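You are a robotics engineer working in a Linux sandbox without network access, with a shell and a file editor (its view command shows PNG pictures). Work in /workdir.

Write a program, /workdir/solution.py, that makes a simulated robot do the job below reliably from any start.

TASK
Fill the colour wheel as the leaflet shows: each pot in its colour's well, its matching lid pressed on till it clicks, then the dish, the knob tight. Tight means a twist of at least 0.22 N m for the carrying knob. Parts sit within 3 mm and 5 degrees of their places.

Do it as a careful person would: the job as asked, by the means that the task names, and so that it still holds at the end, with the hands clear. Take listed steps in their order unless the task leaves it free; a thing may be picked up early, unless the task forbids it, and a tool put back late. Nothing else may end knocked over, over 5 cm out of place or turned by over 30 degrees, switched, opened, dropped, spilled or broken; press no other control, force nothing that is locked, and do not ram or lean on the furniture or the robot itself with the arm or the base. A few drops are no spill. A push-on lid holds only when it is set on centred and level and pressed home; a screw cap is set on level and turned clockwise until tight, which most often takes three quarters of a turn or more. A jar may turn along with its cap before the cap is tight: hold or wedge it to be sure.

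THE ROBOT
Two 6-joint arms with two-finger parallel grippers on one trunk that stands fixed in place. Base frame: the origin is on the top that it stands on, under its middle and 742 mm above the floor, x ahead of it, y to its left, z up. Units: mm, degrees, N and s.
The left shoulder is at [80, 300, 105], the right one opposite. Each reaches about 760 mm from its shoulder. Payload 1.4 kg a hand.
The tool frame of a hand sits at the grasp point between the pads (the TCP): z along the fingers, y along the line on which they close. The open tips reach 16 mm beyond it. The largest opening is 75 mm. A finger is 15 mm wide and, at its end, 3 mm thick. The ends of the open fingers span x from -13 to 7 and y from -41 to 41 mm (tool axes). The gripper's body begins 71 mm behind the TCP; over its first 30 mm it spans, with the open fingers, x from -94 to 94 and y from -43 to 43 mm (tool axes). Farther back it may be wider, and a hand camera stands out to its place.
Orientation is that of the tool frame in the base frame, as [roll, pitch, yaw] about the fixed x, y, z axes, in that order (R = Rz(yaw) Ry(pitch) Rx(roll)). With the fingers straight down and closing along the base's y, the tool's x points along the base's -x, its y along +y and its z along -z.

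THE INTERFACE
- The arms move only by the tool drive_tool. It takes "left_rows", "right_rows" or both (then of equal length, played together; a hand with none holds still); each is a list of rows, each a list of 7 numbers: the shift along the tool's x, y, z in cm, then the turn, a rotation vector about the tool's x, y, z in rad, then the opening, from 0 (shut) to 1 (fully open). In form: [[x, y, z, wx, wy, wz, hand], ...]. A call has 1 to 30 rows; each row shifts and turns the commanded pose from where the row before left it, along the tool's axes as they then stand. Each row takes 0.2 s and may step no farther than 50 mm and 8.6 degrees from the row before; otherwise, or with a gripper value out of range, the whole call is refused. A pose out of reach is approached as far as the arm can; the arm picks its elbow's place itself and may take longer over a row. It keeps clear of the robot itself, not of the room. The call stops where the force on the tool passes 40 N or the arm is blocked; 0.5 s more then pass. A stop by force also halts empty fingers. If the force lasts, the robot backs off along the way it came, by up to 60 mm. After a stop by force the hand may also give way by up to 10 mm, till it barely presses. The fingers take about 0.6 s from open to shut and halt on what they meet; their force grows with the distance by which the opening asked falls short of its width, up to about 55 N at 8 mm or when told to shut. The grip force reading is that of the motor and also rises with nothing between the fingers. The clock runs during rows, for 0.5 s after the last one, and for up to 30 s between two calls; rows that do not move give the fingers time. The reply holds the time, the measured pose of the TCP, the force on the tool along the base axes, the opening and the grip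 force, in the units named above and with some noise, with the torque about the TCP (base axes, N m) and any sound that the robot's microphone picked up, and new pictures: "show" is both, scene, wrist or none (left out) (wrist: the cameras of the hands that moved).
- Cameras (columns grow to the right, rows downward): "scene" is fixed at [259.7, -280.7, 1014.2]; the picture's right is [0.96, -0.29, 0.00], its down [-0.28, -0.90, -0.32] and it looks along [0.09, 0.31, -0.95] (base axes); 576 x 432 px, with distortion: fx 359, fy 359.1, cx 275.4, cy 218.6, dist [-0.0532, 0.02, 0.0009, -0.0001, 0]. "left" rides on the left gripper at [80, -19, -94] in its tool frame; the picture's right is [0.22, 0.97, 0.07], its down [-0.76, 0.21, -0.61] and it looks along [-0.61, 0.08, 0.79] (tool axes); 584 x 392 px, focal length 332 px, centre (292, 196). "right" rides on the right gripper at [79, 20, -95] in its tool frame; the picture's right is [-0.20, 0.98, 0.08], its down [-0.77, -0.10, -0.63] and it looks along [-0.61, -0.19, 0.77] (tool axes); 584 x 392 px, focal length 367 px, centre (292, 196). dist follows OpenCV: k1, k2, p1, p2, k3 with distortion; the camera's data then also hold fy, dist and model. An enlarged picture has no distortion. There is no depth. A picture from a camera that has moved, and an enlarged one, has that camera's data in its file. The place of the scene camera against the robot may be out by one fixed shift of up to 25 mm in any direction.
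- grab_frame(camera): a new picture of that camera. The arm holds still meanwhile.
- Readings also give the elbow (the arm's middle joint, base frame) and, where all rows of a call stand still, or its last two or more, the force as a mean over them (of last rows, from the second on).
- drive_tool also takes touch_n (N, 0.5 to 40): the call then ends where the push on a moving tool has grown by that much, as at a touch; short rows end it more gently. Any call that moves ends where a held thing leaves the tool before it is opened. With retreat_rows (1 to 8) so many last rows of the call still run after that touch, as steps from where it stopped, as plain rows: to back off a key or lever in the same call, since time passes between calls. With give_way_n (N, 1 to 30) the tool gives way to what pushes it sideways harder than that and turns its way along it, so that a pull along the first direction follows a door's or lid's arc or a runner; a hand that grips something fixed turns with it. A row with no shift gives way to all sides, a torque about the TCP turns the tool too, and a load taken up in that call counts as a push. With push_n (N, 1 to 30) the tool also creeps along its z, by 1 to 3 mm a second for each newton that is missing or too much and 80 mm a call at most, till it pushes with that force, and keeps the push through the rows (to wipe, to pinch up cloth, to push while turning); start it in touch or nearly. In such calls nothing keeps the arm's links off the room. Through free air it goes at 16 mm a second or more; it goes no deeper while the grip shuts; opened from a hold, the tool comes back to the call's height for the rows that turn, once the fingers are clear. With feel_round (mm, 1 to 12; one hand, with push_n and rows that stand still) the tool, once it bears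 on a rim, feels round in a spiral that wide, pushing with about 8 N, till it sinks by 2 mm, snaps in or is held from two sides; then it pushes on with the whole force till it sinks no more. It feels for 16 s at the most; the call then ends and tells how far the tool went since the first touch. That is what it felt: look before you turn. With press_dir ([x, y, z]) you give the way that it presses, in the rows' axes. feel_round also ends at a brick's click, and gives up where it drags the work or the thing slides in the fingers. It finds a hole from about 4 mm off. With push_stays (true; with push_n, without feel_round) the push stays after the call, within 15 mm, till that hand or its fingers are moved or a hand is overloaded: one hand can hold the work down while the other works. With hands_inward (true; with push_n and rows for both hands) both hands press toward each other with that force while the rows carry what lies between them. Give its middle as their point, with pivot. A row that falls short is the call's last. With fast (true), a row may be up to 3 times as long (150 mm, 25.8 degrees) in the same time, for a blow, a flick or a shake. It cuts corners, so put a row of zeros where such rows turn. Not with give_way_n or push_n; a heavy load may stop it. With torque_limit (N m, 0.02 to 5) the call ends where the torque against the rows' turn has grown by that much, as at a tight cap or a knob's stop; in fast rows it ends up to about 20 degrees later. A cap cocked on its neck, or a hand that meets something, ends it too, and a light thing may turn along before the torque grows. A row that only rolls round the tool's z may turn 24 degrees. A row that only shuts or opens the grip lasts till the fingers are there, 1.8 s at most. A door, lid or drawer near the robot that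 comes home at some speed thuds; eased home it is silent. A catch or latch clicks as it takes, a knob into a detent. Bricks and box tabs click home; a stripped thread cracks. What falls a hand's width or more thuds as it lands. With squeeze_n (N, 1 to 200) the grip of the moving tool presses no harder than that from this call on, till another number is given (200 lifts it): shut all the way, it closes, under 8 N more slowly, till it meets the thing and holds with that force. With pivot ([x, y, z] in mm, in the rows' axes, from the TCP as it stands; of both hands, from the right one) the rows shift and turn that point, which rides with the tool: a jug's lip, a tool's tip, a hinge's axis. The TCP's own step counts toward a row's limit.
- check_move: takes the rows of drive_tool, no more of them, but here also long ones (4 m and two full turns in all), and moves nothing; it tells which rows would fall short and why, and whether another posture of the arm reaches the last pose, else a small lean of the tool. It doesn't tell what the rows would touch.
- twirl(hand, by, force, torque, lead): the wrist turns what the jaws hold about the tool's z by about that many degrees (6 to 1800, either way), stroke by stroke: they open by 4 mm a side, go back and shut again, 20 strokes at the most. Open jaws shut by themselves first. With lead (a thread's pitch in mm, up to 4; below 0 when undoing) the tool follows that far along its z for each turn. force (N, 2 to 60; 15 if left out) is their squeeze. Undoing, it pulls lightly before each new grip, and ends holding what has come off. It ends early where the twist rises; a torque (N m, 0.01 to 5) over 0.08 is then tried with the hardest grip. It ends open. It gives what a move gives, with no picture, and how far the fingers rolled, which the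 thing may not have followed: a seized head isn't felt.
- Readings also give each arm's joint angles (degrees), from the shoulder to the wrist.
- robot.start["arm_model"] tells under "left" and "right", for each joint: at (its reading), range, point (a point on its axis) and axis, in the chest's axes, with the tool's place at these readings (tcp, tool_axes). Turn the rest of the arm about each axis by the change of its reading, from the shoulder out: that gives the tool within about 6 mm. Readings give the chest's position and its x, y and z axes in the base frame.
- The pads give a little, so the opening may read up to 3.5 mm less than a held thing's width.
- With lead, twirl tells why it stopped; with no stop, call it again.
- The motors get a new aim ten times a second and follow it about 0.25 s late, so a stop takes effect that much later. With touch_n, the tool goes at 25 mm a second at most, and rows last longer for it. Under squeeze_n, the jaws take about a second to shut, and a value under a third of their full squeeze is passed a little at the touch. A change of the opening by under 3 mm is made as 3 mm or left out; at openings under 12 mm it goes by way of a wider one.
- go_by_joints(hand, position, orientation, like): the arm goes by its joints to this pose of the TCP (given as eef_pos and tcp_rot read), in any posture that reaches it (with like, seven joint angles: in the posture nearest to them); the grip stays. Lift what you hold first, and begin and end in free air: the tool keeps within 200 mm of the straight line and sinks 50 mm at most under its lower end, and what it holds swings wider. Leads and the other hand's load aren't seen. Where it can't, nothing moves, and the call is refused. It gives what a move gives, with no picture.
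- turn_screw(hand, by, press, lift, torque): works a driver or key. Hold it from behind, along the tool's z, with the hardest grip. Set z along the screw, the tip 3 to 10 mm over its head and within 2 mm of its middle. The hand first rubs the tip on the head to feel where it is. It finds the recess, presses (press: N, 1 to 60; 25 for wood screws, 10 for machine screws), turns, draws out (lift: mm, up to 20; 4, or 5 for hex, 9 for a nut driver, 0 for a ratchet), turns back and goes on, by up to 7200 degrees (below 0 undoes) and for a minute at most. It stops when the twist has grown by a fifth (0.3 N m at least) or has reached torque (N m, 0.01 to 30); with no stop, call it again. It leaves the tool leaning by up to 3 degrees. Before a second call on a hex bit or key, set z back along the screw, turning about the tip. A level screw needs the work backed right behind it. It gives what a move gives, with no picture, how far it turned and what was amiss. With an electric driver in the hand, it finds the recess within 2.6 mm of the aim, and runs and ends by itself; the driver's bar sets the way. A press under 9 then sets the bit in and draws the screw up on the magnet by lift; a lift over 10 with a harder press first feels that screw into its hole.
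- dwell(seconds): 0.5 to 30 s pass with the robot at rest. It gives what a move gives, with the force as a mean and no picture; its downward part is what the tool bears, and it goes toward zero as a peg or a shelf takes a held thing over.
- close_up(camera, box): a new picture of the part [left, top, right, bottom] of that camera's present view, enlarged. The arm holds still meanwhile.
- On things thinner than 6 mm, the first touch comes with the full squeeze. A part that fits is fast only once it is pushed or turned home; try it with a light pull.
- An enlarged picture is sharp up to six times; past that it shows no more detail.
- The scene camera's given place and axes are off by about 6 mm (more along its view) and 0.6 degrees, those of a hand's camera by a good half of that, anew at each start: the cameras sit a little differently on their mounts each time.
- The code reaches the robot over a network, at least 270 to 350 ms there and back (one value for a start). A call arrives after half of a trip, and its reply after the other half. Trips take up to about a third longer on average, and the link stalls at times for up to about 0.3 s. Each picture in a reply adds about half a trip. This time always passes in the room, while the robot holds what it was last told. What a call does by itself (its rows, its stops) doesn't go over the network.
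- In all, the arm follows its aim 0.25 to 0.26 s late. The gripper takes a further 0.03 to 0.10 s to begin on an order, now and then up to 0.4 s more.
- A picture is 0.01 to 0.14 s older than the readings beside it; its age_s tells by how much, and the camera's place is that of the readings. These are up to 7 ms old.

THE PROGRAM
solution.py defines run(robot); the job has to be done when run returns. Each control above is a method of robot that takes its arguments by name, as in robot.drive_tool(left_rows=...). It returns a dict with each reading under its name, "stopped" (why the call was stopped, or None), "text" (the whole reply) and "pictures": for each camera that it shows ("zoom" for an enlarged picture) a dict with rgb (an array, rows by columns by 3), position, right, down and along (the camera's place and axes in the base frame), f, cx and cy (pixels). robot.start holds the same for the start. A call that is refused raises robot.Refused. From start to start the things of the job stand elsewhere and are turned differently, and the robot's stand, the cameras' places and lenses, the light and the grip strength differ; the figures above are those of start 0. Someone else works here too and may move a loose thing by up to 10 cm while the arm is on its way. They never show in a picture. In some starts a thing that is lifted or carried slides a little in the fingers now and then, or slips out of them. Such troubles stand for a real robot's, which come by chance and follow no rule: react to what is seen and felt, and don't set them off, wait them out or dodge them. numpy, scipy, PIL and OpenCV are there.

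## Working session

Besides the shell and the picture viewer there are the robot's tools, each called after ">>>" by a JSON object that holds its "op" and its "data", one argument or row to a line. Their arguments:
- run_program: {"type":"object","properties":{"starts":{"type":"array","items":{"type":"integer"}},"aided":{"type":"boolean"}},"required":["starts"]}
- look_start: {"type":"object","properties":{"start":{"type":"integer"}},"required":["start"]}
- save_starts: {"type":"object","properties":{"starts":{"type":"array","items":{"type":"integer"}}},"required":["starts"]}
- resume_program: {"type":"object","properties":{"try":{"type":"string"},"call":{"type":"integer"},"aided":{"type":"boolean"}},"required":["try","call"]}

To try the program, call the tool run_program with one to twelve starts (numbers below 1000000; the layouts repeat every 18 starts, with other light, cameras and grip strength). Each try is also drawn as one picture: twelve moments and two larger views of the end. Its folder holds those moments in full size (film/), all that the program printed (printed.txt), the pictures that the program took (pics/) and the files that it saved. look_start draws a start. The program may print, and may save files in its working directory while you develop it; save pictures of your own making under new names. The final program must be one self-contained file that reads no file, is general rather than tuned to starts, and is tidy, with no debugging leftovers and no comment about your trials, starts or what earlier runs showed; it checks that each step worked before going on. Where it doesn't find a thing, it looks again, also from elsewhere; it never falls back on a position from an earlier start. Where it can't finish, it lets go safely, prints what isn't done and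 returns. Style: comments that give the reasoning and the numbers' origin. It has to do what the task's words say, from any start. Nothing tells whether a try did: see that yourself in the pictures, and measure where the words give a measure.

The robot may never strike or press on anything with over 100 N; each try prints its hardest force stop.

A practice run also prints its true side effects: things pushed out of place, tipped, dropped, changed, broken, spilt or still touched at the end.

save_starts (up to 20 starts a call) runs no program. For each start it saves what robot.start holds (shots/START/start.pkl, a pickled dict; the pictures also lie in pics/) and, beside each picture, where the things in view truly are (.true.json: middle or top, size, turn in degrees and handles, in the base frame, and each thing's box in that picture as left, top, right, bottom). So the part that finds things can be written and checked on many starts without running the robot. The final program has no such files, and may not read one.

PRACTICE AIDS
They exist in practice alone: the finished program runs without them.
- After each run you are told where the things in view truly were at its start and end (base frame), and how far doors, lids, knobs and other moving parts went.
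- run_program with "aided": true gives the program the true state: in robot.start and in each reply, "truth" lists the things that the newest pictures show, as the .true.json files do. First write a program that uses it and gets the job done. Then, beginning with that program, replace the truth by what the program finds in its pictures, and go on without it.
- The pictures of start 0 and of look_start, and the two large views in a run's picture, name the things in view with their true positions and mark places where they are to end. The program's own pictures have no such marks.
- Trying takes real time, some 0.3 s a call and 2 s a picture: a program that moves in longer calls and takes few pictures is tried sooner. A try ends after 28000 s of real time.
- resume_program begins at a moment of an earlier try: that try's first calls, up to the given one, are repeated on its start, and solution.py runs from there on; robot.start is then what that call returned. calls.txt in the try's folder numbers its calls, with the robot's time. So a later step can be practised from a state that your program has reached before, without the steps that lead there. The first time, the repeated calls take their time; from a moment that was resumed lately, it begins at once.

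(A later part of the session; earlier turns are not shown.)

```bash
cd /workdir && cat src/e_scene.py
```

```text
# ---------------------------------------------------------------------------
# The scene. Its origin is where the wheel first stands, on top of the mat.
# ---------------------------------------------------------------------------

TABLE = -11.3  # the mat's thickness
SURE = 0.45  # a true outline meets edges along 0.6 to 0.9 of its length, a false one along up to 0.4


def box_distance(beyond):
    """Signed distance to a box, from how far a point lies beyond each pair of its sides."""
    return norm(np.maximum(beyond, 0)) + np.minimum(beyond.max(-1), 0)


def cylinder_distance(points, radius, low, high):
    heights = points[..., 2]
    return box_distance(np.stack([np.hypot(points[..., 0], points[..., 1]) - radius, np.maximum(low - heights, heights - high)], -1))


def convincing(met, seen):
    """The share of an outline that met edges, marked down where little of it was in sight."""
    return met / (seen + 12)


class Scene:
    def __init__(self, arms):
        self.arms = arms
        self.wheel = wheel = Wheel("wheel")
        wheel.pose = np.eye(4)
        self.pots = [Pot(f"{colour} pot", tint, wheel, well + Wheel.WELL_FLOOR * Z)
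                     for colour, tint, well in zip(COLOURS, TINTS, Wheel.WELLS)]
        self.lids = [Lid(f"{colour} lid", pot.tint, pot, 30.2 * Z) for colour, pot in zip(COLOURS, self.pots)]
        self.dish = Dish("dish", 3 * WHITE, wheel, Wheel.COLLAR * Z)
        self.knob = Knob("knob", BROWN - 0.45 * WHITE, self.dish, 23.4 * Z)
        self.parts = [*self.pots, *self.lids, self.dish, self.knob]
        self.sightings = []
        self.blocked = []  # spots on the mat that turned out not to be free
        self.chance = np.random.default_rng(0)
        self.mat = np.eye(4)
        self.mat_half = np.array([180.0, 370])
        self.wall = 410.0
        # The robot's base frame. Until the wheel is seen, the origin is the middle of the arms' reach.
        self.stand = shift(-450 * X)
        for arm in arms:
            arm.foot = self.stand @ arm.mount

    def standing_about(self, but=()):
        return [thing for thing in (self.wheel, *self.parts) if thing.pose is not None and thing not in but]

    def unblocked(self, view, thing, pose):
        """The view with whatever stands between the camera and this thing masked out."""
        if thing is self.wheel:
            return view.behind(thing.bodies(pose)[1:] + [body for other in self.standing_about([thing]) for body in other.bodies()])
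        distance = norm(thing.middle(pose) - view.eye)
        bodies = [body for other in self.standing_about([thing]) for body in other.bodies()
                  if norm(body.mean(0) - view.eye) < distance]
        disc, *post = self.wheel.bodies()
        if norm((pose - self.wheel.pose)[:2, 3]) < self.wheel.radius:
            bodies = [body for body in bodies if not np.array_equal(body, disc)]
        return view.behind(bodies, 2)

    def other(self, arm):
        return self.arms[arm is self.arms[0]]

    def measure(self, thing, view, pose, spread, reach):
        """A thing's pose as this view has it, fitted from a guess, and how convincing it is."""
        view = self.unblocked(view, thing, pose)
        pose, met, seen = fit(thing.outline, [view], pose, spread, reach)
        return pose, convincing(met, seen) - self.off_colour(thing, view, pose)

    def off_colour(self, thing, view, pose):
        """A mark-down for a pot or lid whose colour comes nearer to that of another."""
        if thing is self.dish:
            return 0.15  # having no colour, it finds false edges more easily
        colours = view.colours(apply(pose, thing.skin(apply(inv(pose), view.eye))))
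        if thing is self.knob or not len(colours):
            return 0
        apart = angle(chroma(np.median(colours, 0)), np.array([thing.tint] + [pot.tint for pot in self.pots]))
        return max(apart[0] - apart.min(), apart[0] - 20) / 50

    def in_sight(self, thing, view, pose):
        """What shows of the outline of the wheel or of a thing on it."""
        outline = thing.outline(apply(inv(pose), view.eye))
        points = apply(pose, outline["at"])
        proud = apply(inv(self.wheel.pose), points)[:, 2] > Wheel.FACE * thing.scale - 0.5
        return outline[proud & self.unblocked(view, thing, pose).sees(points)]

    def measure_together(self, things, view, spread, reach):
        """The pose of the first of these things, by all of them as one body, and how convincing it is."""
        pose = things[0].pose
        outline = np.concatenate([carried(inv(pose) @ thing.pose, self.in_sight(thing, view, thing.pose)) for thing in things])
        pose, met, seen = fit(lambda eye: outline, [view], pose, spread, reach)
        return pose, convincing(met, seen)

    def move_wheel(self, pose):
        """What is on the wheel goes with it."""
        change = pose @ inv(self.wheel.pose)
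        for thing in [self.wheel] + [part for part in self.parts if part.home]:
            thing.pose = change @ thing.pose

    # --- Calibration ---

    def sight_wheel(self, view, extent, turns=(0,)):
        """The wheel's pose as this view has it, sought within extent of the known one, or None."""
        pose = self.wheel.spot(view, self.wheel.pose, extent, turns)
        pose, met, seen = fit(self.wheel.outline, [self.unblocked(view, self.wheel, pose)], pose, [20] * 3 + [5] * 3, 10)
        return pose if met > 100 and convincing(met, seen) > 0.6 else None

    def add_sighting(self, view, pose):
        outline = self.wheel.outline(view.eye)[::2]
        at, pixels, normal, found = self.unblocked(view, self.wheel, pose).find(outline, pose, 0.8)
        good = found & (norm(pixels - view.pixels(apply(pose, at))) < 1)
        self.sightings.append((view, at[good] / self.wheel.scale, pixels[good], normal[good]))

    def calibrate(self):
        """Fits the joints' offsets, the feet, the cameras' seats and the kit's size to the sightings."""
        arm_doubt = np.r_[0.1, [2.5] * 5, [6] * 3, [1.5] * 3, [0.4] * 3, [0.35] * 3]
        doubt = np.r_[0.03, [40] * 3, 1, 1, 8, arm_doubt, arm_doubt]

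        def misses(guess):
            values = guess * doubt
            for thing in (self.wheel, *self.parts):
                thing.scale = 1 + values[0]
            for arm, (offsets, foot, camera) in zip(self.arms, values[7:].reshape(2, 3, 6)):
                arm.offsets, arm.camera = offsets, nudge(np.eye(4), camera) @ arm.bracket
                arm.foot = nudge(nudge(self.stand, values[1:7]) @ arm.mount, foot)
                views = [sighting[0] for sighting in self.sightings if sighting[0].arm is arm]
                for view, tool in zip(views, arm.pose(np.array([view.q for view in views] + [arm.q]))):
                    view.pose = tool @ arm.camera
            # A picture's edges share the joints' play, so each counts as if it were 8 px out.
            return np.concatenate([guess] + [((view.pixels(at * self.wheel.scale) - pixels) * normal).sum(1) / 8
                                             for view, at, pixels, normal in self.sightings])

        left = misses(least_squares(misses, 0 * doubt, ftol=1e-4).x)
        return 8 * left[len(doubt):].std()

    def learn_colours(self, views):
        """Takes each camera's colour cast from the wheel's white middle, and the hues from its sectors."""
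        def colour(views, points):
            points = (points + Wheel.FACE * Z) * self.wheel.scale
            views = [self.unblocked(view, self.wheel, self.wheel.pose) for view in views]
            return np.median(np.concatenate([view.colours(points) for view in views]), 0)

        for arm in self.arms:
            own = [view for view in views if view.arm is arm]
            white = colour(own, 21 * AROUND)
            arm.balance = white.mean() / white
            for view in own:
                view.rgb *= arm.balance
        for pot, lid, well in zip(self.pots, self.lids, Wheel.WELLS):
            pot.tint = lid.tint = unit(chroma(colour(views, 0.6 * well + 6 * AROUND)))

    # --- The mat and the wall ---

    def measure_room(self, views):
        """Finds the mat's sides, where dark turns to light, and the foot of the wall on the left."""
        views = [view.behind(self.wheel.bodies()) for view in views]

        def steps(yaw, ranges, half_length, height):
            """The median step in log brightness across each line that lies square to this heading."""
            points = apply(turn(Z, yaw), plan_grid(ranges, np.arange(-half_length, half_length, 6), height))
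            rises = []
            for view in views:
                pixels = view.pixels(points)
                good = (sample(view.clear, pixels) > 0.9) & (angle(view.eye - points, Z) < 62)
                rise = gaussian_filter1d(np.log(sample(view.rgb, pixels)[..., 0] + 10), 3, axis=0, order=1, mode="nearest")
                rises.append(np.ma.array(rise, mask=~minimum_filter1d(good, 11, axis=0)))
            rises = np.ma.concatenate(rises, 1)
            return np.ma.median(rises, 1).filled(0) * (rises.count(1) > 12)

        for k, (ranges, half_length) in enumerate([(np.arange(150.0, 215), 330), (np.arange(330.0, 440), 160)]):
            strength = sum(np.sqrt(steps(90 * k + yaw, ranges, half_length, 0).clip(0)) for yaw in (0, 180))
            note("mat", ranges[strength.argmax()], strength.max())
            if strength.max() < 0.1:
                return False
            self.mat_half[k] = ranges[strength.argmax()]
        # The wall brightens where it rises from the gap behind the table; by touch, it is 2 to 8 farther.
        # A wall that doesn't show is taken to begin right behind the mat.
        ranges = self.mat_half[1] + np.arange(20, 120)
        strength = steps(90, ranges, 200, TABLE)
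        peaks = (strength == maximum_filter1d(strength, 7)) & (strength > 0.5 * strength.max())
        self.wall = ranges[peaks.argmax()] + 2
        note("wall", self.wall, ranges[peaks], (100 * strength[peaks]).round(1))
        return True

    def off_mat(self, points):
        return box_distance(abs(apply(inv(self.mat), points)[..., :2]) - self.mat_half)

    def clearance(self, centres, radii, but=(), more=()):
        """The least gap between these balls and the room, the things and more cylinders."""
        on_mat = apply(inv(self.mat), centres)
        x, y, z = np.moveaxis(on_mat, -1, 0)
        # Fingertips have to come within 3 mm of the floor, so it is counted 6 farther off.
        floor = 6 + np.minimum(z - TABLE, box_distance(abs(on_mat + 50 * Z) - [*self.mat_half, 50]))
        # The leaflet stands behind the mat and leans back by over 25 degrees.
        leaflet = 0.9 * (self.mat_half[0] + 15 - x) + 0.42 * z
        # The scene camera shows a counter, 160 higher than the table, 70 past the mat's far right corner.
        counter = box_distance(np.stack([100 - x, y + self.mat_half[1] + 50, z - 175], -1))
        gaps = np.min([floor, leaflet, counter, self.wall - y], 0)
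        cylinders = [(thing.pose, *solid) for thing in self.standing_about(but) for solid in thing.solids]
        cylinders += [(self.stand, 60, 0, 1000), *more] + [part for arm in self.arms for part in arm.stump()]
        for pose, radius, low, high in cylinders:
            near = norm(centres - pose[:3, 3]) < radii + np.hypot(radius, max(high, -low)) + 50
            gaps[near] = np.minimum(gaps[near], cylinder_distance(apply(inv(pose), centres[near]), radius, low, high))
        return (gaps - radii).min(-1)

    def room(self, arm, q, width=None, but=()):
        """The clearance of an arm in these postures while the other is at its station.

        With a width it is that of the bare hand so far open, else of the hand as it is.
        """
        other = self.other(arm)
        centres, radii = arm.balls(q, width or max(arm.width, arm.opening), width is None)
        gaps = cylinder_distance(apply(inv(arm.foot @ links(q)[0]), centres), 44, -40, UPPER_ARM) - radii
        upper_arm = gaps[..., :-len(FOREARM_BALLS)].min(-1)
        return np.minimum(upper_arm, self.clearance(centres, radii, but, other.limbs(other.station)))

    # --- Finding loose things ---

    def rests(self, thing, spot):
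        """The ways that a thing can rest about this spot, as (pose, spread, handicap)."""
        def posed(height, axis):
            return standing(np.r_[spot[:2], height], axis) @ shift(-thing.height / 2 * Z)

        ways = []
        if thing.fallen:
            axes = [Z] + [-Z] * (not isinstance(thing, Cap)) + [axis + rise * Z for rise in (2, 0.7, 0) for axis in AROUND[::6]]
            ways += [(posed(spot[2], axis), [15] * 6, 0.1) for axis in axes]
        if norm(spot[:2] - self.wheel.pose[:2, 3]) < self.wheel.radius:
            return ways
        beyond = self.off_mat(spot)
        floors = [0.0] * int(beyond < 15) + [TABLE] * int(beyond > thing.radius - 15)
        ways += [(posed(floor + thing.height / 2, Z), [15, 15, 1.5, 0.5, 0.5, 1], 0) for floor in floors]
        if -12 < beyond < thing.radius + 20:
            # Over the mat's edge it leans by 17 to 29 degrees, with its rim on the table.
            outward = unit(np.array([self.off_mat(spot + way) - beyond for way in np.eye(3)]))
            ways.append((posed(TABLE + 0.37 * thing.radius + 0.46 * thing.height, Z + 0.4 * outward), [15, 15, 2, 5, 5, 1], 0.02))
        if isinstance(thing, (Pot, Knob)):
            ways += [(posed(floor + thing.radius, axis), [15, 15, 2, 2, 2, 30], 0.06) for floor in floors for axis in AROUND[::6]]
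        return ways

    def reading(self, thing, views, spot):
        """The merit and pose of the way to rest at this spot that the nearest views agree on best."""
        about, rim = shift(spot * [1, 1, 0]), spot + thing.radius * AROUND
        views = [self.unblocked(view, thing, about) for view in views if view.sees(rim).mean() > 0.5]
        views = sorted(views, key=lambda view: norm(view.eye - spot) / (0.01 + view.sees(rim).mean()))[:4]
        best, fits = 0, [(0, about)]
        for k, view in enumerate(views):
            if k > 1 and best > SURE + 0.15:
                break
            for pose, spread, handicap in self.rests(thing, spot):
                pose = view.slid(thing.outline(apply(inv(pose), view.eye)), pose, 12 + 0.4 * thing.radius)
                pose, met, seen = fit(thing.outline, [view], pose, spread, 8)
                merit = convincing(met, seen) - handicap - self.off_colour(thing, view, pose)
                best = max(best, merit)
                if merit > SURE - 0.15:
                    others = [fit(thing.outline, [other], pose, [4, 4, 1.5, 1, 1, 2], 6)[1:] for other in views if other is not view]
                    fits.append((merit + sum(convincing(*counts) - handicap for counts in others), pose))
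        return best, max(fits, key=lambda result: result[0])[1]

    def spots(self, thing, views):
        """The likeliest places of a thing, from plans of where the pictures show its colour."""
        far, side = self.mat_half + 30
        ground = apply(self.mat, plan_grid(np.arange(-far - 200, far, 4), np.arange(-side - 60, side + 60, 4), 14))
        grids = np.array([ground + rise * Z for rise in ((0, 15, 30, 45, 60, 75) if thing.fallen else (0,))])
        alike = self.wheel.bodies()
        if thing.fallen:
            alike = [body for other in self.standing_about() if other.tint is thing.tint for body in other.bodies()]
            alike += [self.wheel.sector(k) for k, pot in enumerate(self.pots) if pot.tint is thing.tint]
        views = [view.behind(alike) for view in views]
        likenesses = [thing.likeness(view).astype(np.float32) for view in views]
        layers = []
        for grid in grids:
            total, count = 0, 0.3
            for view, likeness in zip(views, likenesses):
                pixels = view.pixels(grid)
                steep = np.clip((65 - angle(view.eye - grid, Z)) / 25, 0, 1)
                total = total + steep * sample(likeness, pixels)
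                count = count + steep * sample(view.clear, pixels)
            near, around = (cv2.GaussianBlur(total / count, (0, 0), thing.radius / k) for k in (8, 3))
            layers.append(near - around)
        blobs = np.max(layers, 0)
        peaks = (blobs == cv2.dilate(blobs, np.ones((11, 11)))) & (blobs > 0.08)
        spots = grids[(np.argmax(layers, 0)[peaks], *np.nonzero(peaks))][np.argsort(-blobs[peaks])[:5]]
        # On its own colour it doesn't stand out.
        return [*spots, thing.middle(thing.place) + 6 * Z] if thing.fallen else spots

    def identify(self, things, views):
        """Gives those of these things that show in the views their poses, one thing to a site."""
        found = [(*self.reading(thing, views, spot), k) for k, thing in enumerate(things) for spot in self.spots(thing, views)]
        found = [reading for reading in found if reading[0] > SURE]
        sites = [(thing.middle(), thing.radius) for thing in self.standing_about([self.wheel])]
        known, poses = len(sites), {}
        gains = np.zeros((len(things), known + len(found)))
        for merit, pose, k in sorted(found, key=lambda reading: -reading[0]):
            sites.append((things[k].middle(pose), things[k].radius))
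            site = next(n for n, (middle, radius) in enumerate(sites) if norm(middle - sites[-1][0]) < 0.6 * (radius + things[k].radius))
            if site < len(sites) - 1:
                sites.pop()
            if site >= known and not gains[k, site]:
                gains[k, site], poses[k, site] = merit - SURE, pose
        for k, site in zip(*linear_sum_assignment(gains, maximize=True)):
            things[k].pose = poses.get((k, site))
            things[k].merit = gains[k, site] + SURE

    def refresh(self, view):
        """Measures the loose things close to the camera anew; those that have gone are lost."""
        for thing in self.standing_about([self.wheel]):
            if thing.home or norm(thing.middle() - view.eye) > 250:
                continue
            if self.unblocked(view, thing, thing.pose).sees(thing.bodies()[0]).mean() > 0.75:
                readings = [self.reading(thing, [view], thing.middle())]
                # As a rule it rests as it did before.
                for spread, favour in (([10, 10, 2, 0.5, 0.5, 1], 0.12), ([10, 10, 2, 3, 3, 10], 0.05)):
                    pose, merit = self.measure(thing, view, thing.pose, spread, 10)
                    readings.append((merit + favour, pose))
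                merit, pose = max(readings, key=lambda result: result[0])
                note("   see", thing.name, merit, gap(thing.pose, pose)[:3], "at", pose[:3, 3], "tilt", angle(pose[:3, 2], Z))
                if merit > SURE:
                    thing.pose = thing.way_up(view, pose)
                    note("   FLIP", thing.name) if thing.pose is not pose else None
                else:
                    thing.lose()
        self.identify([thing for thing in self.parts if thing.pose is None], [view])
```

```bash
cd /workdir && cat src/f_plan.py src/g_survey.py
```

```text
# ---------------------------------------------------------------------------
# Planning: how to get somewhere, how to hold a thing and where to look from.
# ---------------------------------------------------------------------------

HOVER = 40.0  # from this far above a grasp the fingertips clear a pot by about 20
# How the fingers may slant against a thing's axis. Beyond -34 and 56 from the upright, the
# gripper's body or the camera comes down to the mat; the rest are for things that lie.
PITCHES = np.array([-132, -90, -78, -64, -48, -34, -22, -10, 0, 10, 18, 26, 34, 42, 50, 56, 68, 80, 90, 102, 116, 132, 136, 140, 143, 146])


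def shortfall(value, wanted, usual):
    """A cost that is 1 where a value falls short by the usual amount."""
    return (np.maximum(wanted - value, 0) / usual) ** 2


def raised(tool, rise):
    """Tool pose(s) drawn back upward, square to the line on which the fingers close."""
    closing = tool[..., :3, 1]
    return shift(rise * unit(Z - closing[..., 2:] * closing)) @ tool


def skirting(scene, arm, postures, veer, near_side):
    """These postures, shifted so that the load goes round the wheel: the short way, or by the robot's side.

    It enters and leaves along a spoke that veers off the nearest by so many degrees.
    """
    tools = arm.pose(postures)
    clear = scene.wheel.radius + arm.load.radius + 15
    straight = (tools @ arm.hold - scene.wheel.pose)[:, :3, 3]
    start, end = straight[0], straight[-1]
    middle = -clear * X if near_side else (start + end) / 2
    first, last = (point if norm(point[:2]) > clear else point[2] * Z + clear * spoke(heading(point) + veer * np.sign(np.cross(point, middle)[2]))
                   for point in (start, end))
    between = np.r_[np.linspace(first, middle, 200), np.linspace(middle, last, 200)]
    between[:, :2] = unit(between[:, :2]) * np.maximum(norm(between[:, :2]), clear)[:, None]
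    between[60:-60, 2] = min(start[2], end[2])
    way = np.r_[[start], between, [end]]
    way = resampled(way, norm(np.diff(way, axis=0)), np.linspace(0, 1, len(postures)))
    return arm.posture(shift(way - straight) @ tools)


def route(scene, arm, goal):
    """Postures to a goal: all joints turn evenly, and the shoulder lifts the hand over what is in the way.

    A load is carried no higher than need be, and clear of the parts that are already in place.
    """
    even = np.linspace(arm.q, goal, 41)
    bulge = np.sin(np.linspace(0, np.pi, 41))[:, None]
    courses = [skirting(scene, arm, even, veer, near_side) for veer in (10, 30, 50) for near_side in (False, True)
               if arm.load in scene.pots + scene.lids]
    courses = [course for course in courses if leeway(course).min() > 0 and course[:, 2].min() > 38]
    courses += [even + bulge * [swing, 0, 0, 0, 0, 0] for swing in (0, -12, 12, -30, 30)]
    # Close to its own foot, the arm has to unfold before the hand can turn.
    courses += [even + bulge * ([0, 0, elbow, 60, 0, 0] - even[20] * [0, 1, 1, 1, 1, 0]) for elbow in (110, 70)]
    columns = np.r_[[0] * 20, 0:41, [40] * 20]
    lifts = np.arange(21)
    ways = []
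    for course in courses:
        grid = course[:, None] - 1.5 * lifts[:, None] * np.eye(6)[1]
        room = scene.room(arm, grid)
        centres, radii = arm.balls(grid, arm.width, True)
        # Below 50 mm it could meet a pot that someone has moved.
        costs = shortfall(room, 28, 4) + shortfall((centres[..., 2] - radii).min(-1), 55, 8) + 0.1 * lifts
        costs += shortfall(norm(links(grid)[3][..., :2, 3]), 110, 5)  # over its foot the swing is ill defined
        totals = [np.where(lifts == 0, 0, np.inf)]
        for column in columns:
            totals.append(minimum_filter1d(totals[-1], 3) + costs[column])
        chosen = [0]
        for total in totals[-2:0:-1]:
            chosen.insert(0, np.where(abs(lifts - chosen[0]) <= 1, total, np.inf).argmin())
        ways.append((room[columns, chosen].min() - min(room[0, 0], room[-1, 0], 15), grid[columns, chosen]))
        if ways[-1][0] > -2:
            break
    spare, path = max(ways, key=lambda way: way[0])
    note("  route", arm.side, goal.round(), "spare", spare, len(ways), len(courses)) if len(ways) > 1 or arm.load and len(courses) < 6 else None
    if spare < -8:
        raise Trouble("there is no free way for the arm")
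    return paced(path)


def travel(scene, arm, goal):
    """Takes the other arm to its station, then this one to a posture."""
    other = scene.other(arm)
    moves = [(other, other.station)] if abs(other.q - other.station).max() > 8 else []
    for mover, posture in moves + [(arm, goal)]:
        path = route(scene, mover, posture)
        if mover.play(path)["stopped"]:
            mover.shunned.append(posture)
            mover.play(paced(np.r_[[mover.q], path[norm(path - mover.q).argmin()::-1][1:5]]))
            raise Trouble("the arm was stopped on its way")
        if abs(mover.q - posture).max() > 4:
            note("  off by", mover.q - posture)
            mover.play(paced(np.linspace(mover.q, posture)))


def grasps(thing, lean=0.0):
    """Tool poses against a thing, one for each pitch, with the fingertips at its GRIP height."""
    pitches = np.radians(PITCHES)
    heights = thing.GRIP * thing.scale + 4.5 * abs(np.cos(pitches)) + 6 * abs(np.sin(pitches))
    heights[abs(PITCHES) > 125] = 8  # from beyond its foot, for a pot that lies with its mouth to the wall
    return shift(heights[:, None] * Z) @ turn(X, lean) @ turn(Y, -PITCHES) @ DOWN @ shift(-PAD)


def awkwardness(scene, arm, thing, tools, width):
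    """The cost of coming down to each of these tool poses; infinite where it can't be done."""
    q = arm.posture(np.array([raised(tools, rise) for rise in (0, 12, 25, HOVER)]))
    slack = leeway(q).min(0)
    likely = (slack > 0) & (angle(tools[..., :3, 2], -Z) < 66)
    room = np.zeros(slack.shape)
    if likely.any():
        room[likely] = scene.room(arm, q[:, likely], width, [thing]).min(0)
    _, _, elbow, _, side, roll = np.moveaxis(q.min(0), -1, 0)
    # With the elbow nearly stretched, the readings are up to 15 mm farther out than the calibration knows.
    cost = shortfall(room, 12, 3.5) + shortfall(slack, 8, 4) + shortfall(elbow, 63, 8) + (side / 40) ** 2 + (roll / 120) ** 2
    # Pressed from a steep angle, a thing twists in the fingers.
    pitch, lean = (angle(tools[..., :3, axis], Z) - 90 for axis in (0, 1))
    cost += ((pitch - 12) / 28) ** 2 + (lean / 28) ** 2
    # The wheel's post shouldn't stand between the camera and the fingers.
    sight = apply(inv(scene.wheel.pose) @ tools, np.linspace(arm.camera[:3, 3], PAD, 8)[:5])
    cost += shortfall(cylinder_distance(sight, 0, 0, Wheel.COLLAR + 10).min(-1), 45, 18)
    # Over the wheel, the camera has to look down on its face.
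    over_wheel = norm((tools - scene.wheel.pose)[..., :2, 3]) < scene.wheel.radius
    cost += over_wheel * shortfall(pitch, -5, 6)
    for posture in arm.shunned:
        cost += 8 * np.exp(-(norm(q[0] - posture) / 20) ** 2)
    return np.where(room > 1, cost, np.inf)


def best_headings(scene, arm, thing, pose, holds, width, period=0):
    """For each grasp, the cost and tool pose at the best heading round the thing's axis."""
    tools = pose @ turn(Z, np.arange(0, 360, period or 10)) @ holds[:, None]
    costs = awkwardness(scene, arm, thing, tools, width)
    if thing is scene.knob and thing.is_on(pose):
        # It has to be turned through 80 degrees at least, and a steep grasp won't carry the torque.
        costs = maximum_filter1d(costs, 9, mode="wrap") + shortfall(-angle(tools[..., :3, 2], -Z), -20, 4)
    # Among equals, stay with what the arm is already poised for.
    costs += np.minimum(abs(arm.posture(raised(tools, HOVER)) - arm.q).max(-1) / 12, 1)
    return costs.min(1), tools[np.arange(len(holds)), costs.argmin(1)]


def free_spots(scene, thing):
    """Poses on the mat, well apart and as roomy as can be, where a thing can be stood to be taken anew."""
    far, side = scene.mat_half - thing.radius - 25
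    spots = apply(scene.mat, plan_grid(np.arange(-far, far, 20), np.arange(-side, side, 20), 0)).reshape(-1, 3)
    room = np.min([norm(spots - other.pose[:3, 3]) - other.radius for other in scene.standing_about([thing])], 0)
    for spot in scene.blocked:
        room[norm(spots - spot) < 70] = 0
    poses = []
    while room.max() > thing.radius + 15 and len(poses) < 10:
        poses.append(shift(spots[room.argmax()]))
        room[norm(spots - spots[room.argmax()]) < 90] = 0
    return poses


def tipped(thing, spot, tilt):
    """The poses of a thing that touches this spot with that tilt, to all sides."""
    pose = turn(Y, tilt) @ shift(-thing.height / 2 * Z)
    lowest = np.concatenate(thing.bodies(pose))[:, 2].min()
    return spot @ turn(Z, np.arange(0, 360, 45 if tilt else 360)) @ shift(-lowest * Z) @ pose


def plan_carry(scene, thing, holder=None, anew=False):
    """The next leg of a thing's way to its place: (arm, tool pose, pose of the thing there).

    The tool pose is that for taking it or, given the arm that holds it, for putting it down. Where no
    one grasp suits both ends, or with anew, the way leads over the mat, where either arm takes it anew.
    """
    wide, narrow = thing.width + 16, thing.width + 10

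    def options(pose, width, lean=0):
        rated = [best_headings(scene, arm, thing, pose, grasps(thing, lean), width) for arm in scene.arms]
        return tuple(np.concatenate(part) for part in zip(*rated))

    if not holder:
        # A thing that is taken askew rights itself between the pads, or else when it is put down.
        leans = np.array([0, -12, 12, -24, 24])
        costs, tools = map(np.array, zip(*(options(thing.pose, wide + abs(lean) / 4, lean) for lean in leans)))
        costs += (leans[:, None] / 6) ** 2
        taking, tools = costs.min(0), tools[costs.argmin(0), np.arange(costs.shape[1])]
    # For each stop and each grasp, the costs of arriving there and of leaving.
    stops, arriving = [thing.place], [options(thing.place, narrow)[0]]
    leaving = list(arriving)
    spots = free_spots(scene, thing)
    # Stops are added until the way is cheap enough. Let go at 20 degrees, a thing drops onto its foot.
    for tilt, enough in [(None, 10), (0, 20), (20, 35), (90, np.inf)]:
        for k, spot in enumerate(spots * (tilt is not None)):
            for stop in tipped(thing, spot, tilt):
                stops.append(stop)
                arriving.append(options(stop, narrow)[0])
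                leaving.append(arriving[1 + k] + 3 if tilt == 20 else arriving[-1])
        legs = (np.array(leaving)[:, None] + arriving).min(-1) + 4
        onward = np.r_[0, np.minimum(legs[1:, 0], 100)]
        onward = np.minimum(onward, (legs + onward).min(1))
        onward[0] = np.inf if anew else 0
        if holder:
            hold = inv(holder.hold)[None]
            costs, tools = zip(*(best_headings(scene, holder, thing, stop, hold, narrow, thing.PERIOD) for stop in stops))
            totals = np.array(costs) + onward[:, None]
        else:
            totals = taking + arriving + onward[:, None]
        if totals.min() < enough:
            break
    note("  plan", thing.name, "held" if holder else "", "cost", totals.min(), "direct", totals[0].min(), "stops", len(stops))
    if np.isinf(totals.min()):
        if not holder:
            thing.lose()  # it may have been misread
        raise Trouble(f"the {thing.name} is out of the hands' reach")
    stop, choice = np.unravel_index(totals.argmin(), totals.shape)
    if holder:
        return holder, tools[stop][0], stops[stop]
    return scene.arms[choice // len(PITCHES)], tools[choice], stops[stop]


def lookouts(scene, arm, points):
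    """Free postures over the mat, drawn at random, and how well each shows each point (0 to 1)."""
    postures = scene.chance.uniform([-85, -25, 60, 50, -25, -105], [85, 42, 125, 82, 25, 105], (4000, 6))
    heights = arm.pose(postures)[:, 2, 3]
    postures = postures[(heights > 125) & (heights < 270)]
    postures = postures[scene.room(arm, postures) > 40]
    cameras = arm.pose(postures) @ arm.camera
    blank = arm.view(arm.robot.start["pictures"][arm.side])
    shown = sample(cv2.erode(blank.clear, np.ones((41, 41))), blank.pixels(apply(blank.pose @ inv(cameras), points)))
    rays = cameras[:, None, :3, 3] - points
    return postures, shown * np.clip((62 - angle(rays, Z)) / 20, 0, 1) * np.clip((560 - norm(rays)) / 200, 0, 1)


# ---------------------------------------------------------------------------
# Looking round.
# ---------------------------------------------------------------------------


def first_sighting(scene, arm):
    """Swings the arm inward, its fingers 200 mm above the table, until the wheel shows."""
    inward = -np.sign(arm.mount[1, 3])
    for swing in (30, 50, 10, 70):
        arm.play(paced(np.linspace(arm.q, [inward * swing, 0, 80, 83, 0, 0])))
        view = arm.look()
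        pose = scene.sight_wheel(view, 280, range(0, 360, 5))
        if pose is not None:
            if not scene.sightings:
                scene.stand = inv(shift(pose[:3, 3]) @ turn(Z, heading(pose[:3, 0]))) @ scene.stand
            scene.add_sighting(view, pose)
            scene.calibrate()
            return view
    raise Trouble("the wheel was not found")


def study_wheel(scene, arm):
    """Views of the wheel from postures that differ as much as they can."""
    views = [first_sighting(scene, arm)]
    for _ in range(5):
        postures, shown = lookouts(scene, arm, Wheel.WELLS + Wheel.FACE * Z)
        novelty = np.min([norm((postures - view.q) * [1.5, 1.5, 1.5, 1, 1, 0.5]) for view in views], 0)
        travel(scene, arm, postures[np.argmax(novelty * (shown.mean(1) > 0.6 * shown.mean(1).max()))])
        views.append(arm.look())
        pose = scene.sight_wheel(views[-1], 80)
        if pose is not None:
            scene.add_sighting(views[-1], pose)
            scene.calibrate()
    return views


def sweep(scene, arm, points, most):
    """Yields views until all these points have shown well, most of them twice."""
    postures, shown = lookouts(scene, arm, points)
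    wanting = np.ones(len(points))
    for _ in range(most):
        gains = shown @ wanting**2
        if gains.max() < 0.012 * len(points):
            return
        travel(scene, arm, postures[gains.argmax()])
        wanting *= 1 - 0.75 * shown[gains.argmax()]
        shown[norm(postures - postures[gains.argmax()]) < 25] = 0
        yield arm.look()


def own_half(scene, arm):
    """Points on an arm's half of the mat and on the table round it."""
    far, side = scene.mat_half + 60
    points = plan_grid(np.arange(-far, far - 20, 25), np.sign(arm.mount[1, 3]) * np.arange(-25, side, 25), 10).reshape(-1, 3)
    points = apply(scene.mat, points)
    return points[norm(points - scene.wheel.pose[:3, 3]) > scene.wheel.radius]


def survey(scene):
    """Calibrates both arms, measures the mat and finds the parts."""
    for arm in scene.arms:
        arm.play(paced(np.linspace(arm.q, PARKED)))
    views = []
    for arm in scene.arms:
        own = study_wheel(scene, arm)
        for view in sweep(scene, arm, own_half(scene, arm), 7):
            own.append(view)
            pose = scene.sight_wheel(view, 20)
            if pose is not None:
                scene.add_sighting(view, pose)
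        arm.find_fingers(own)
        travel(scene, arm, PARKED)
        views += own
    error = scene.calibrate()
    note("calibrated", error, "scale", 150 * scene.wheel.scale, len(views), len(scene.sightings))
    for view in views:
        view.pose = view.arm.pose(view.q) @ view.arm.camera
    scene.learn_colours(views)
    while not scene.measure_room(views):
        if len(views) > 45:
            raise Trouble("the mat's edges were not found")
        views += [view for arm in scene.arms for view in sweep(scene, arm, own_half(scene, arm), 7)]
    scene.identify(scene.parts, views)
    for arm in scene.arms:
        missing = [part for part in scene.parts if part.pose is None]
        note("missing", [part.name for part in missing]) if missing else None
        if missing:
            views += sweep(scene, arm, own_half(scene, arm), 7)
            scene.identify(missing, views)
    snapshot("survey", scene, views)


def find_wheel(scene, view):
    """Brings the wheel's pose up to date from a view of it and of what is on it. Gives how far it had moved."""
    before = level(scene.wheel.pose)
    together = [scene.wheel] + [part for part in scene.parts if part.home]
    for extent in (0, 140):
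        scene.move_wheel(scene.wheel.spot(view, before, extent, range(-30, 31, 5)) if extent else before)
        fits = [scene.measure_together(together, view, [15, 15, 4, 0.6, 0.6, 2], reach) for reach in (5, 10, 20)]
        pose, merit = max(fits, key=lambda result: result[1])
        note("   wheel", gap(before, pose), merit)
        moved = norm((pose - before)[:2, 3])
        found = merit > (SURE if moved > 6 else 0.3)  # it takes less to show that it has stayed
        scene.move_wheel(pose if found else before)
        shot("wheel", view, [(t, t.pose) for t in together[::-1]])
        if found:
            return moved
    raise Trouble("the wheel is not where it was")


def sits(scene, thing, view):
    """Whether this view shows a thing in its place. It tells little along the line of sight."""
    known, thing.pose = thing.pose, thing.place
    pose, merit = scene.measure_together([thing], view, [2, 2, 2, 3, 3, 1], 5)
    thing.pose = known
    merit -= scene.off_colour(thing, scene.unblocked(view, thing, pose), pose)
    step = gap(thing.place, pose)
    across = norm(np.cross(step[:3], unit(pose[:3, 3] - view.eye)))
    note("  check", thing.name, step, merit, across)
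    shot("check", scene.unblocked(view, thing, pose), [(thing, pose)])
    # An empty well comes up to 0.37 as a pot, a bare pot to 0.24 as a lid.
    return merit > (0.48 if thing in scene.pots else 0.33) and across < 3 and norm(step[3:5]) < 5


def inspect(scene, things):
    """Looks at the wheel from several sides. Gives those of these things that never show in their places."""
    for arm in sorted(scene.arms, key=lambda arm: -norm(arm.q - PARKED)):
        for view in sweep(scene, arm, apply(scene.wheel.pose, Wheel.WELLS + 50 * Z), 3):
            try:
                find_wheel(scene, view)
            except Trouble:
                continue
            things = [thing for thing in things if not sits(scene, thing, view)]
            if not things:
                return things
    return things


def search(scene, thing):
    """Looks for a lost thing: first about where it was last seen, then everywhere."""
    if norm((thing.last_seen - thing.place[:3, 3])[:2]) < 50:
        thing.fallen = bool(inspect(scene, [thing]))
        if not thing.fallen:
            thing.pose = thing.place
            return
    around = plan_grid(np.arange(-100, 101, 25), np.arange(-100, 101, 25), 15).reshape(-1, 3) + thing.last_seen * [1, 1, 0]
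    arms = sorted(scene.arms, key=lambda arm: abs(norm(arm.foot[:3, 3] - thing.last_seen) - 330))
    views = []
    for arm, points, most in [(arms[0], around, 3)] + [(arm, own_half(scene, arm), 7) for arm in arms]:
        views += sweep(scene, arm, points, most)
        scene.identify([part for part in scene.parts if part.pose is None], views)
        snapshot("search", scene, views)
        note(" search", thing.name, len(views), None if thing.pose is None else (thing.merit, thing.pose[:3, 3], angle(thing.pose[:3, 2], Z)))
        if thing.pose is not None:
            return
    # It may have toppled, or have been taken for another thing, so all are told apart anew.
    thing.fallen = True
    loose = [part for part in scene.parts if not part.home]
    for part in loose:
        part.lose()
    scene.identify(loose, views)
    if thing.pose is None:
        raise Trouble(f"the {thing.name} was not found")
```

```bash
cd /workdir && cat src/h_skills.py src/i_job.py
```

```text
# ---------------------------------------------------------------------------
# Taking and putting. Each approach is corrected from a close look, so that only the
# last centimetres rest on the arm's readings.
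# ---------------------------------------------------------------------------

ATTEMPTS = 28


def measure_hold(scene, arm, picture):
    """Finds how the load sits in the hand. Between the pads it can slide and pitch, but little else.

    As a rule it has stayed put, and the picture only refines what is known.
    """
    view = scene.unblocked(arm.view(picture, past_fingers=False), arm.load, arm.held)
    view.pose = arm.camera
    guess = shift(-arm.hold[1, 3] * Y) @ arm.hold
    fits = [fit(arm.load.outline, [view], guess, [0.7, 0.3, 0.7, 0.3, 0.4, 0.3], 3)]
    fits += [fit(arm.load.outline, [view], nudge(guess, np.r_[0, 0, 0, pitch * Y]), [4, 0.7, 4, 2, 8, 2], reach)
             for pitch, reach in ((0, 3), (0, 10), (-12, 8), (12, 8))]
    merits = [convincing(met, seen) - 0.1 * (k > 0) for k, (_, met, seen) in enumerate(fits)]
    hold = fits[np.argmax(merits)][0]
    note("   hold", gap(arm.hold, hold), np.argmax(merits), np.round(merits, 2).tolist())
    if max(merits) > 0.35 and view.sees(arm.load.bodies(hold)[0]).mean() > 0.6:
        arm.hold = arm.load.squared(view.behind(finger_corners(arm.width), 5), hold)
    shot("hold", view, [(arm.load, hold)])


def take(scene, thing):
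    """Shuts a hand on a thing, and gives its arm. The grasp is planned anew from a look just above it."""
    arm, tool, _ = plan_carry(scene, thing)
    try:
        for _ in range(4):
            travel(scene, arm, arm.posture(raised(tool, HOVER)))
            view = arm.look()
            scene.refresh(view)
            shot("hover", view, [(t, t.pose) for t in scene.standing_about()])
            if thing.pose is None:
                raise Trouble(f"the {thing.name} is not where it was")
            arm, tool, _ = plan_carry(scene, thing)
            away = gap(arm.tool, raised(tool, HOVER))
            if arm is view.arm and norm(away[:3]) < 20 and norm(away[3:]) < 12:
                come_down(arm, thing, tool)
                shut_on(arm, thing)
                return arm
        raise Trouble(f"the {thing.name} could not be made out")
    finally:
        arm.shunned.append(arm.posture(tool))  # if it has to be taken here again, then not like this


def come_down(arm, thing, tool):
    """Lowers the fingers round a thing, 8 mm clear of it."""
    note(" take", thing.name, arm.side, arm.posture(tool).round(), "pitch", angle(tool[:3, 0], Z) - 90, "lean", angle(tool[:3, 1], thing.pose[:3, 2]) - 90, "tilt", angle(thing.pose[:3, 2], Z))
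    arm.opening = thing.width + 16 + abs(angle(tool[:3, 1], thing.pose[:3, 2]) - 90) / 4
    arm.line(raised(tool, 28), rest=1)
    # 8 N is the least push that stands out from the joints' friction.
    stopped = arm.line(raised(tool, 24), raised(tool, 1), pace=5, touch_n=8)["stopped"]
    if arm.tool[2, 3] > tool[2, 3] + (4 if stopped else 8):
        raise Trouble(f"the fingers met something on the way down to the {thing.name}")
    note("   down", gap(tool, arm.tool))
    arm.settle(tool[:3, 3], 1.2)


def shut_on(arm, thing):
    arm.fingers(0)
    note("   shut", arm.width, thing.width)
    if not -5 < arm.width - thing.width < 4:
        raise Trouble(f"the fingers missed the {thing.name}")
    arm.load, arm.hold, arm.clicks = thing, inv(arm.tool) @ thing.pose, 0
    thing.lose()


def let_go(arm, pose):
    """Opens the fingers a little and draws them off the load, which is left in this pose."""
    thing, arm.load = arm.load, None
    thing.pose, thing.fallen = pose, False
    arm.fingers(thing.width + 10)
    top = raised(arm.tool, HOVER)
    arm.line(top)
    if norm(gap(arm.tool, top)[:3]) > 6:
        arm.line(top)
    arm.fingers(WIDEST)


def sight_load(scene, arm):
    """Measures the load and what it goes onto in one picture."""
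    thing, picture = arm.load, arm.picture()
    measure_hold(scene, arm, picture)
    if thing is scene.dish and norm((arm.held - thing.place)[:2, 3]) < 50:
        return  # from here the dish hides the whole wheel
    view = arm.view(picture)
    if find_wheel(scene, view) > 25:
        raise Trouble("the wheel has been moved")
    # A pot has 1.4 mm of play in its well, and the dish 0.5 on the post.
    base = thing.base
    if base is scene.dish or (base is not scene.wheel and (arm.held - thing.place)[2, 3] > 25):
        pose, merit = scene.measure_together([base], view, [4, 4, 1, 0.6, 0.6, 1], 4)
        note("   base", gap(base.place, pose), merit)
        shot("base", scene.unblocked(view, base, pose), [(base, pose)])
        if merit > 0.3:
            base.pose = pose


def sight_past_dish(scene, arm):
    """Over the wheel the dish blinds the camera, so the wheel is sighted from beside it first."""
    view = arm.look()
    steps = np.concatenate([distance * AROUND[::2] for distance in (90, 120, 150, 180)])
    postures = arm.posture(shift(steps) @ arm.tool)
    rim = apply(scene.wheel.pose, 100 * AROUND + 40 * Z)
    shown = np.array([view.sees(rim - step).mean() for step in steps])
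    costs = norm(steps) / 100 + shortfall(shown, 0.5, 0.1)
    costs += shortfall(leeway(postures), 5, 1) + shortfall(scene.room(arm, postures), 20, 3)
    note("  aside", steps[costs.argmin()], shown[costs.argmin()], costs.min())
    arm.line(shift(steps[costs.argmin()]) @ arm.tool, rest=1, show="wrist")
    sight_load(scene, arm)
    arm.line(nudge(arm.held, misfit(arm, Dish.ENTRY + 25)) @ inv(arm.hold), rest=1, show="wrist")


def misfit(arm, height=0.0):
    """The step that would bring the load level and centred, this high over its place."""
    goal, period = arm.load.place @ shift(height * Z), arm.load.PERIOD
    turning = np.degrees(np.cross(arm.held[:3, 2], goal[:3, 2]))
    if period:
        turning[2] = (heading(goal[:3, 0]) - heading(arm.held[:3, 0]) + period / 2) % period - period / 2
    return np.r_[(goal - arm.held)[:3, 3], turning]


def sight_line(arm):
    """The direction from the camera to the load."""
    return unit((arm.held - arm.tool @ arm.camera)[:3, 3])


def spiral(arm, attempt):
    """Where to set the load down against its place: with each attempt the aim winds farther out."""
    ahead = unit(sight_line(arm) * [1, 1, 0])
    along, across = np.sqrt(max(attempt - 1, 0) / ATTEMPTS) * spoke(137.5 * attempt)[:2] * arm.load.DOUBT
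    return (arm.load.BIAS + along) * ahead + across * np.cross(Z, ahead)


def poise(scene, arm, aim):
    """Brings the load level, just over its place and shifted by aim."""
    entry = arm.load.ENTRY * arm.load.scale
    sight_load(scene, arm)
    if norm(misfit(arm)[3:]) > 2.2 or norm(misfit(arm, entry)[:3]) > 18:
        arm.line(nudge(arm.held, misfit(arm, entry + 12)) @ inv(arm.hold), pace=5, rest=1, show="wrist")
        sight_load(scene, arm)
        note("  levelled", -misfit(arm, entry + 12))
    for height in (6, 5, 4):
        arm.shift_by(misfit(arm, entry + height)[:3] + aim, show="wrist")
        sight_load(scene, arm)
        if norm((misfit(arm)[:3] + aim)[:2]) < 1.1:
            break
    note("  poised", 0, uvz(arm, entry), aim)


def insert(scene, arm):
    """Lowers the load lightly, and tells whether it sank into its place."""
    thing = arm.load
    arm.touch_down(4, -misfit(arm)[2], show="wrist")
    sight_load(scene, arm)
    offset, ray = -misfit(arm)[:3], sight_line(arm)
    # A picture tells distance along the line of sight only to about 3 mm, so the height
    # is also taken where that line passes the place.
    abreast = offset[2] - ray[2] * (offset[:2] @ ray[:2]) / (ray[:2] @ ray[:2])
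    note("  peck", uvz(arm), "seen", abreast, arm.force)
    return arm.clicks or (0.7 * offset[2] + 0.3 * abreast < (thing.REST + thing.ENTRY) / 2 and norm(offset[:2]) < 10)


def start_thread(arm):
    """The same for the knob. It sinks by a mere 2 mm, so a small turn and a light pull tell whether it is on."""
    arm.press(3, 9, swung(arm.tool, arm.held[:3, 3], -4 * np.arange(1, 8)))
    low = arm.tool[2, 3]
    note("  set on", uvz(arm), arm.force)
    arm.press(-4, 6)
    note("  pulled", arm.tool[2, 3] - low, uvz(arm), arm.force)
    caught = arm.tool[2, 3] < low + 5
    if caught:
        arm.press(1, 5)
    return caught


def carry(scene, arm, anew=False):
    """Sets the load on its place or, if this grasp won't do for that, leaves it on a free spot."""
    thing = arm.load
    _, tool, pose = plan_carry(scene, thing, arm, anew)
    note(" put", thing.name, "final" if thing.is_on(pose) else pose[:3, 3], arm.posture(tool).round())
    if not thing.is_on(pose):
        travel(scene, arm, arm.posture(shift(HOVER * Z) @ tool))
        arm.line(shift(12 * Z) @ tool, pace=5, touch_n=8)
        arm.touch_down(4, (arm.held - pose)[2, 3])
        note("  set down", gap(pose, arm.held)[:3], arm.force)
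        if arm.held[2, 3] > pose[2, 3] + 9:
            scene.blocked.append(pose[:3, 3])
            raise Trouble(f"something is in the {thing.name}'s way on the mat")
        return let_go(arm, level(arm.held) if angle(pose[:3, 2], Z) < 45 else arm.held)
    travel(scene, arm, arm.posture(shift(max(HOVER, thing.ENTRY + 28) * Z) @ tool))
    if thing is scene.dish:
        sight_past_dish(scene, arm)
    drifts = [np.zeros(3)]  # on the way down the arm drifts by 1 or 2 mm, much the same each time
    for attempt in range(ATTEMPTS):
        aim = spiral(arm, attempt) - np.mean(drifts, 0)
        poise(scene, arm, aim)
        above = shift(misfit(arm, thing.ENTRY + 14)[2] * Z) @ arm.tool
        if start_thread(arm) if thing is scene.knob else insert(scene, arm):
            return
        drifts.append(np.clip(-misfit(arm)[:3] - aim, -3, 3) * [1, 1, 0])
        arm.line(above, pace=4, rest=1, show="wrist")
    raise Trouble(f"the {thing.name} did not go in")


def press_home(arm):
    """Such lids take up to 25 N; the robot stops at 40."""
    for force in (30, 35):
        if not arm.clicks:
            arm.bear_down(force)
    if not arm.clicks:
        raise Trouble(f"the {arm.load.name} did not click")


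def arc(scene, arm, centre, step, count):
    """Up to count postures round the knob, step degrees apart, as far as the arm can go."""
    postures = arm.posture(swung(arm.tool, centre, step * np.arange(count + 1)))
    spare = np.min([leeway(postures) - 4, postures[:, 2] - 48, scene.room(arm, postures, WIDEST, [scene.knob]) - 3], 0)
    return postures[:np.argmax(np.r_[spare < min(spare[0], 0), True])]


def tighten(scene, arm, idle):
    """Turns on by 2 degrees at a time while the knob resists. Tells whether it got tight.

    idle is the twist that is read while it turns freely. Once seated, it takes 0.024 N m more for
    each degree; 0.30 N m is the 0.22 asked for and as much as the reading wavers.
    """
    postures = arc(scene, arm, arm.held[:3, 3], -2, 25)
    slack = 0
    for before, after in zip(postures, postures[1:]):
        arm.send([before, after, after, after])
        note("  twist", arm.twist - idle, arm.width)
        slack = slack + 1 if arm.twist < idle + 0.08 else 0
        if arm.twist > idle + 0.30 or slack > 5:
            break
    return arm.twist > idle + 0.30


def screw(scene, arm):
    """Turns the knob down, which takes some six turns, stroke by stroke until it is tight."""
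    knob = arm.load
    grasp, height, idle = inv(arm.hold), knob.REST, [0.08]
    for _ in range(50):
        start, centre = arm.tool, arm.held[:3, 3]
        stopped = arm.play(arc(scene, arm, centre, -5, 29), torque_limit=0.2)["stopped"]
        note("  stroke", gap(start, arm.tool)[5], arm.force, arm.twist, arm.width, "wheel", heading(scene.wheel.pose[:3, 0]))
        if stopped or arm.twist > np.median(idle) + 0.12:
            if tighten(scene, arm, np.median(idle)):
                return
        else:
            idle.append(arm.twist)
        height = max(0, height + 1.25 * gap(start, arm.tool)[5] / 360)  # the pitch of an M8 thread
        knob.pose, arm.load = knob.place @ shift(height * Z), None
        arm.fingers(WIDEST)
        back = arc(scene, arm, centre, 6.5, 22)
        arm.play([*back, back[-1]], show="wrist")
        find_wheel(scene, arm.look())
        knob.pose = knob.place @ shift(height * Z)
        tool = knob.pose @ turn(Z, heading(arm.tool[:3, 1]) - heading((knob.pose @ grasp)[:3, 1])) @ grasp
        arm.line(tool, rest=1)
        arm.settle(tool[:3, 3], 2)
        shut_on(arm, knob)
        arm.hold = inv(grasp)
    raise Trouble("the knob did not get tight")


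def leave(scene, arm):
    """Lets go of the load in its place, and looks whether it stays there."""
    thing = arm.load
    thing.home = True
    let_go(arm, thing.place)
    view = arm.look()
    try:
        find_wheel(scene, view)
        if sits(scene, thing, view):
            return
    except Trouble:
        pass  # other views follow
    if inspect(scene, [thing]):
        thing.lose()
        raise Trouble(f"the {thing.name} does not sit in its place")


# ---------------------------------------------------------------------------
# The job.
# ---------------------------------------------------------------------------


def holder(scene):
    return next((arm for arm in scene.arms if arm.load), None)


def back_off(scene):
    """After a trouble: raises a hand that is down among the things, and opens it if it is empty."""
    for arm in scene.arms:
        # A knob on its thread or a lid that has clicked would lift what it sits on.
        if arm.load and (arm.clicks or (arm.load is scene.knob and scene.knob.is_on(arm.held))):
            continue
        if scene.room(arm, arm.q[None])[0] < 20:
            if not arm.load:
                arm.fingers(max(arm.width + 8, 50))
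            arm.shift_by(30 * Z, pace=6)
        if not arm.load and arm.opening < WIDEST:
            arm.fingers(WIDEST)


def advance(scene, thing, anew):
    """Takes a thing on from wherever it is: home, or to a spot from which it can be taken better."""
    arm = holder(scene)
    if not arm:
        if thing.pose is None:
            search(scene, thing)
        if thing.is_on(thing.pose) and not thing.REST:
            thing.home = True
            return
        arm, anew = take(scene, thing), False
        if not thing.is_on(arm.held):
            arm.line(raised(arm.tool, HOVER))
            measure_hold(scene, arm, arm.picture())
    if not (arm.clicks or thing.is_on(arm.held)):
        carry(scene, arm, anew)
    if arm.load in scene.lids:
        press_home(arm)
    if arm.load is scene.knob:
        screw(scene, arm)
    if arm.load:
        leave(scene, arm)


def bring_home(scene, thing):
    for arm in scene.arms:
        arm.shunned = []
    failures = 0  # with the present grasp
    for _ in range(10):
        try:
            advance(scene, thing, anew=failures > 1)
        except Trouble as trouble:
            print(f"Trying again, as {trouble}.")
            note("TROUBLE", trouble)
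            back_off(scene)
        failures = failures + 1 if holder(scene) else 0
        if thing.home:
            return
    raise Trouble(f"the {thing.name} could not be put in its place")


def assemble(scene):
    """The leaflet's steps. Each kind of part is looked over once more before the next covers it."""
    for things in (scene.pots, scene.lids, [scene.dish], [scene.knob]):
        for _ in range(3):
            for thing in things:
                bring_home(scene, thing)
            things = inspect(scene, things)
            for thing in things:
                thing.lose()
            if not things:
                break
        else:
            raise Trouble(f"the {things[0].name} does not stay in its place")


def clear_away(scene):
    """Puts down what is still held, and parks the arms."""
    for _ in range(3):
        try:
            arm = holder(scene)
            if arm and arm.load.is_on(arm.held):
                let_go(arm, arm.held)
            elif arm:
                carry(scene, arm, anew=True)
            return travel(scene, max(scene.arms, key=lambda arm: norm(arm.q - PARKED)), PARKED)
        except Trouble:
            back_off(scene)


def run(robot):
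    scene = Scene([Arm(robot, side) for side in ("left", "right")])
    try:
        survey(scene)
        assemble(scene)
        print("The colour wheel is filled and its knob is tight.")
    except Trouble as trouble:
        print(f"Stopped, as {trouble}. Not done: {', '.join(part.name for part in scene.parts if not part.home)}.")
    clear_away(scene)
```

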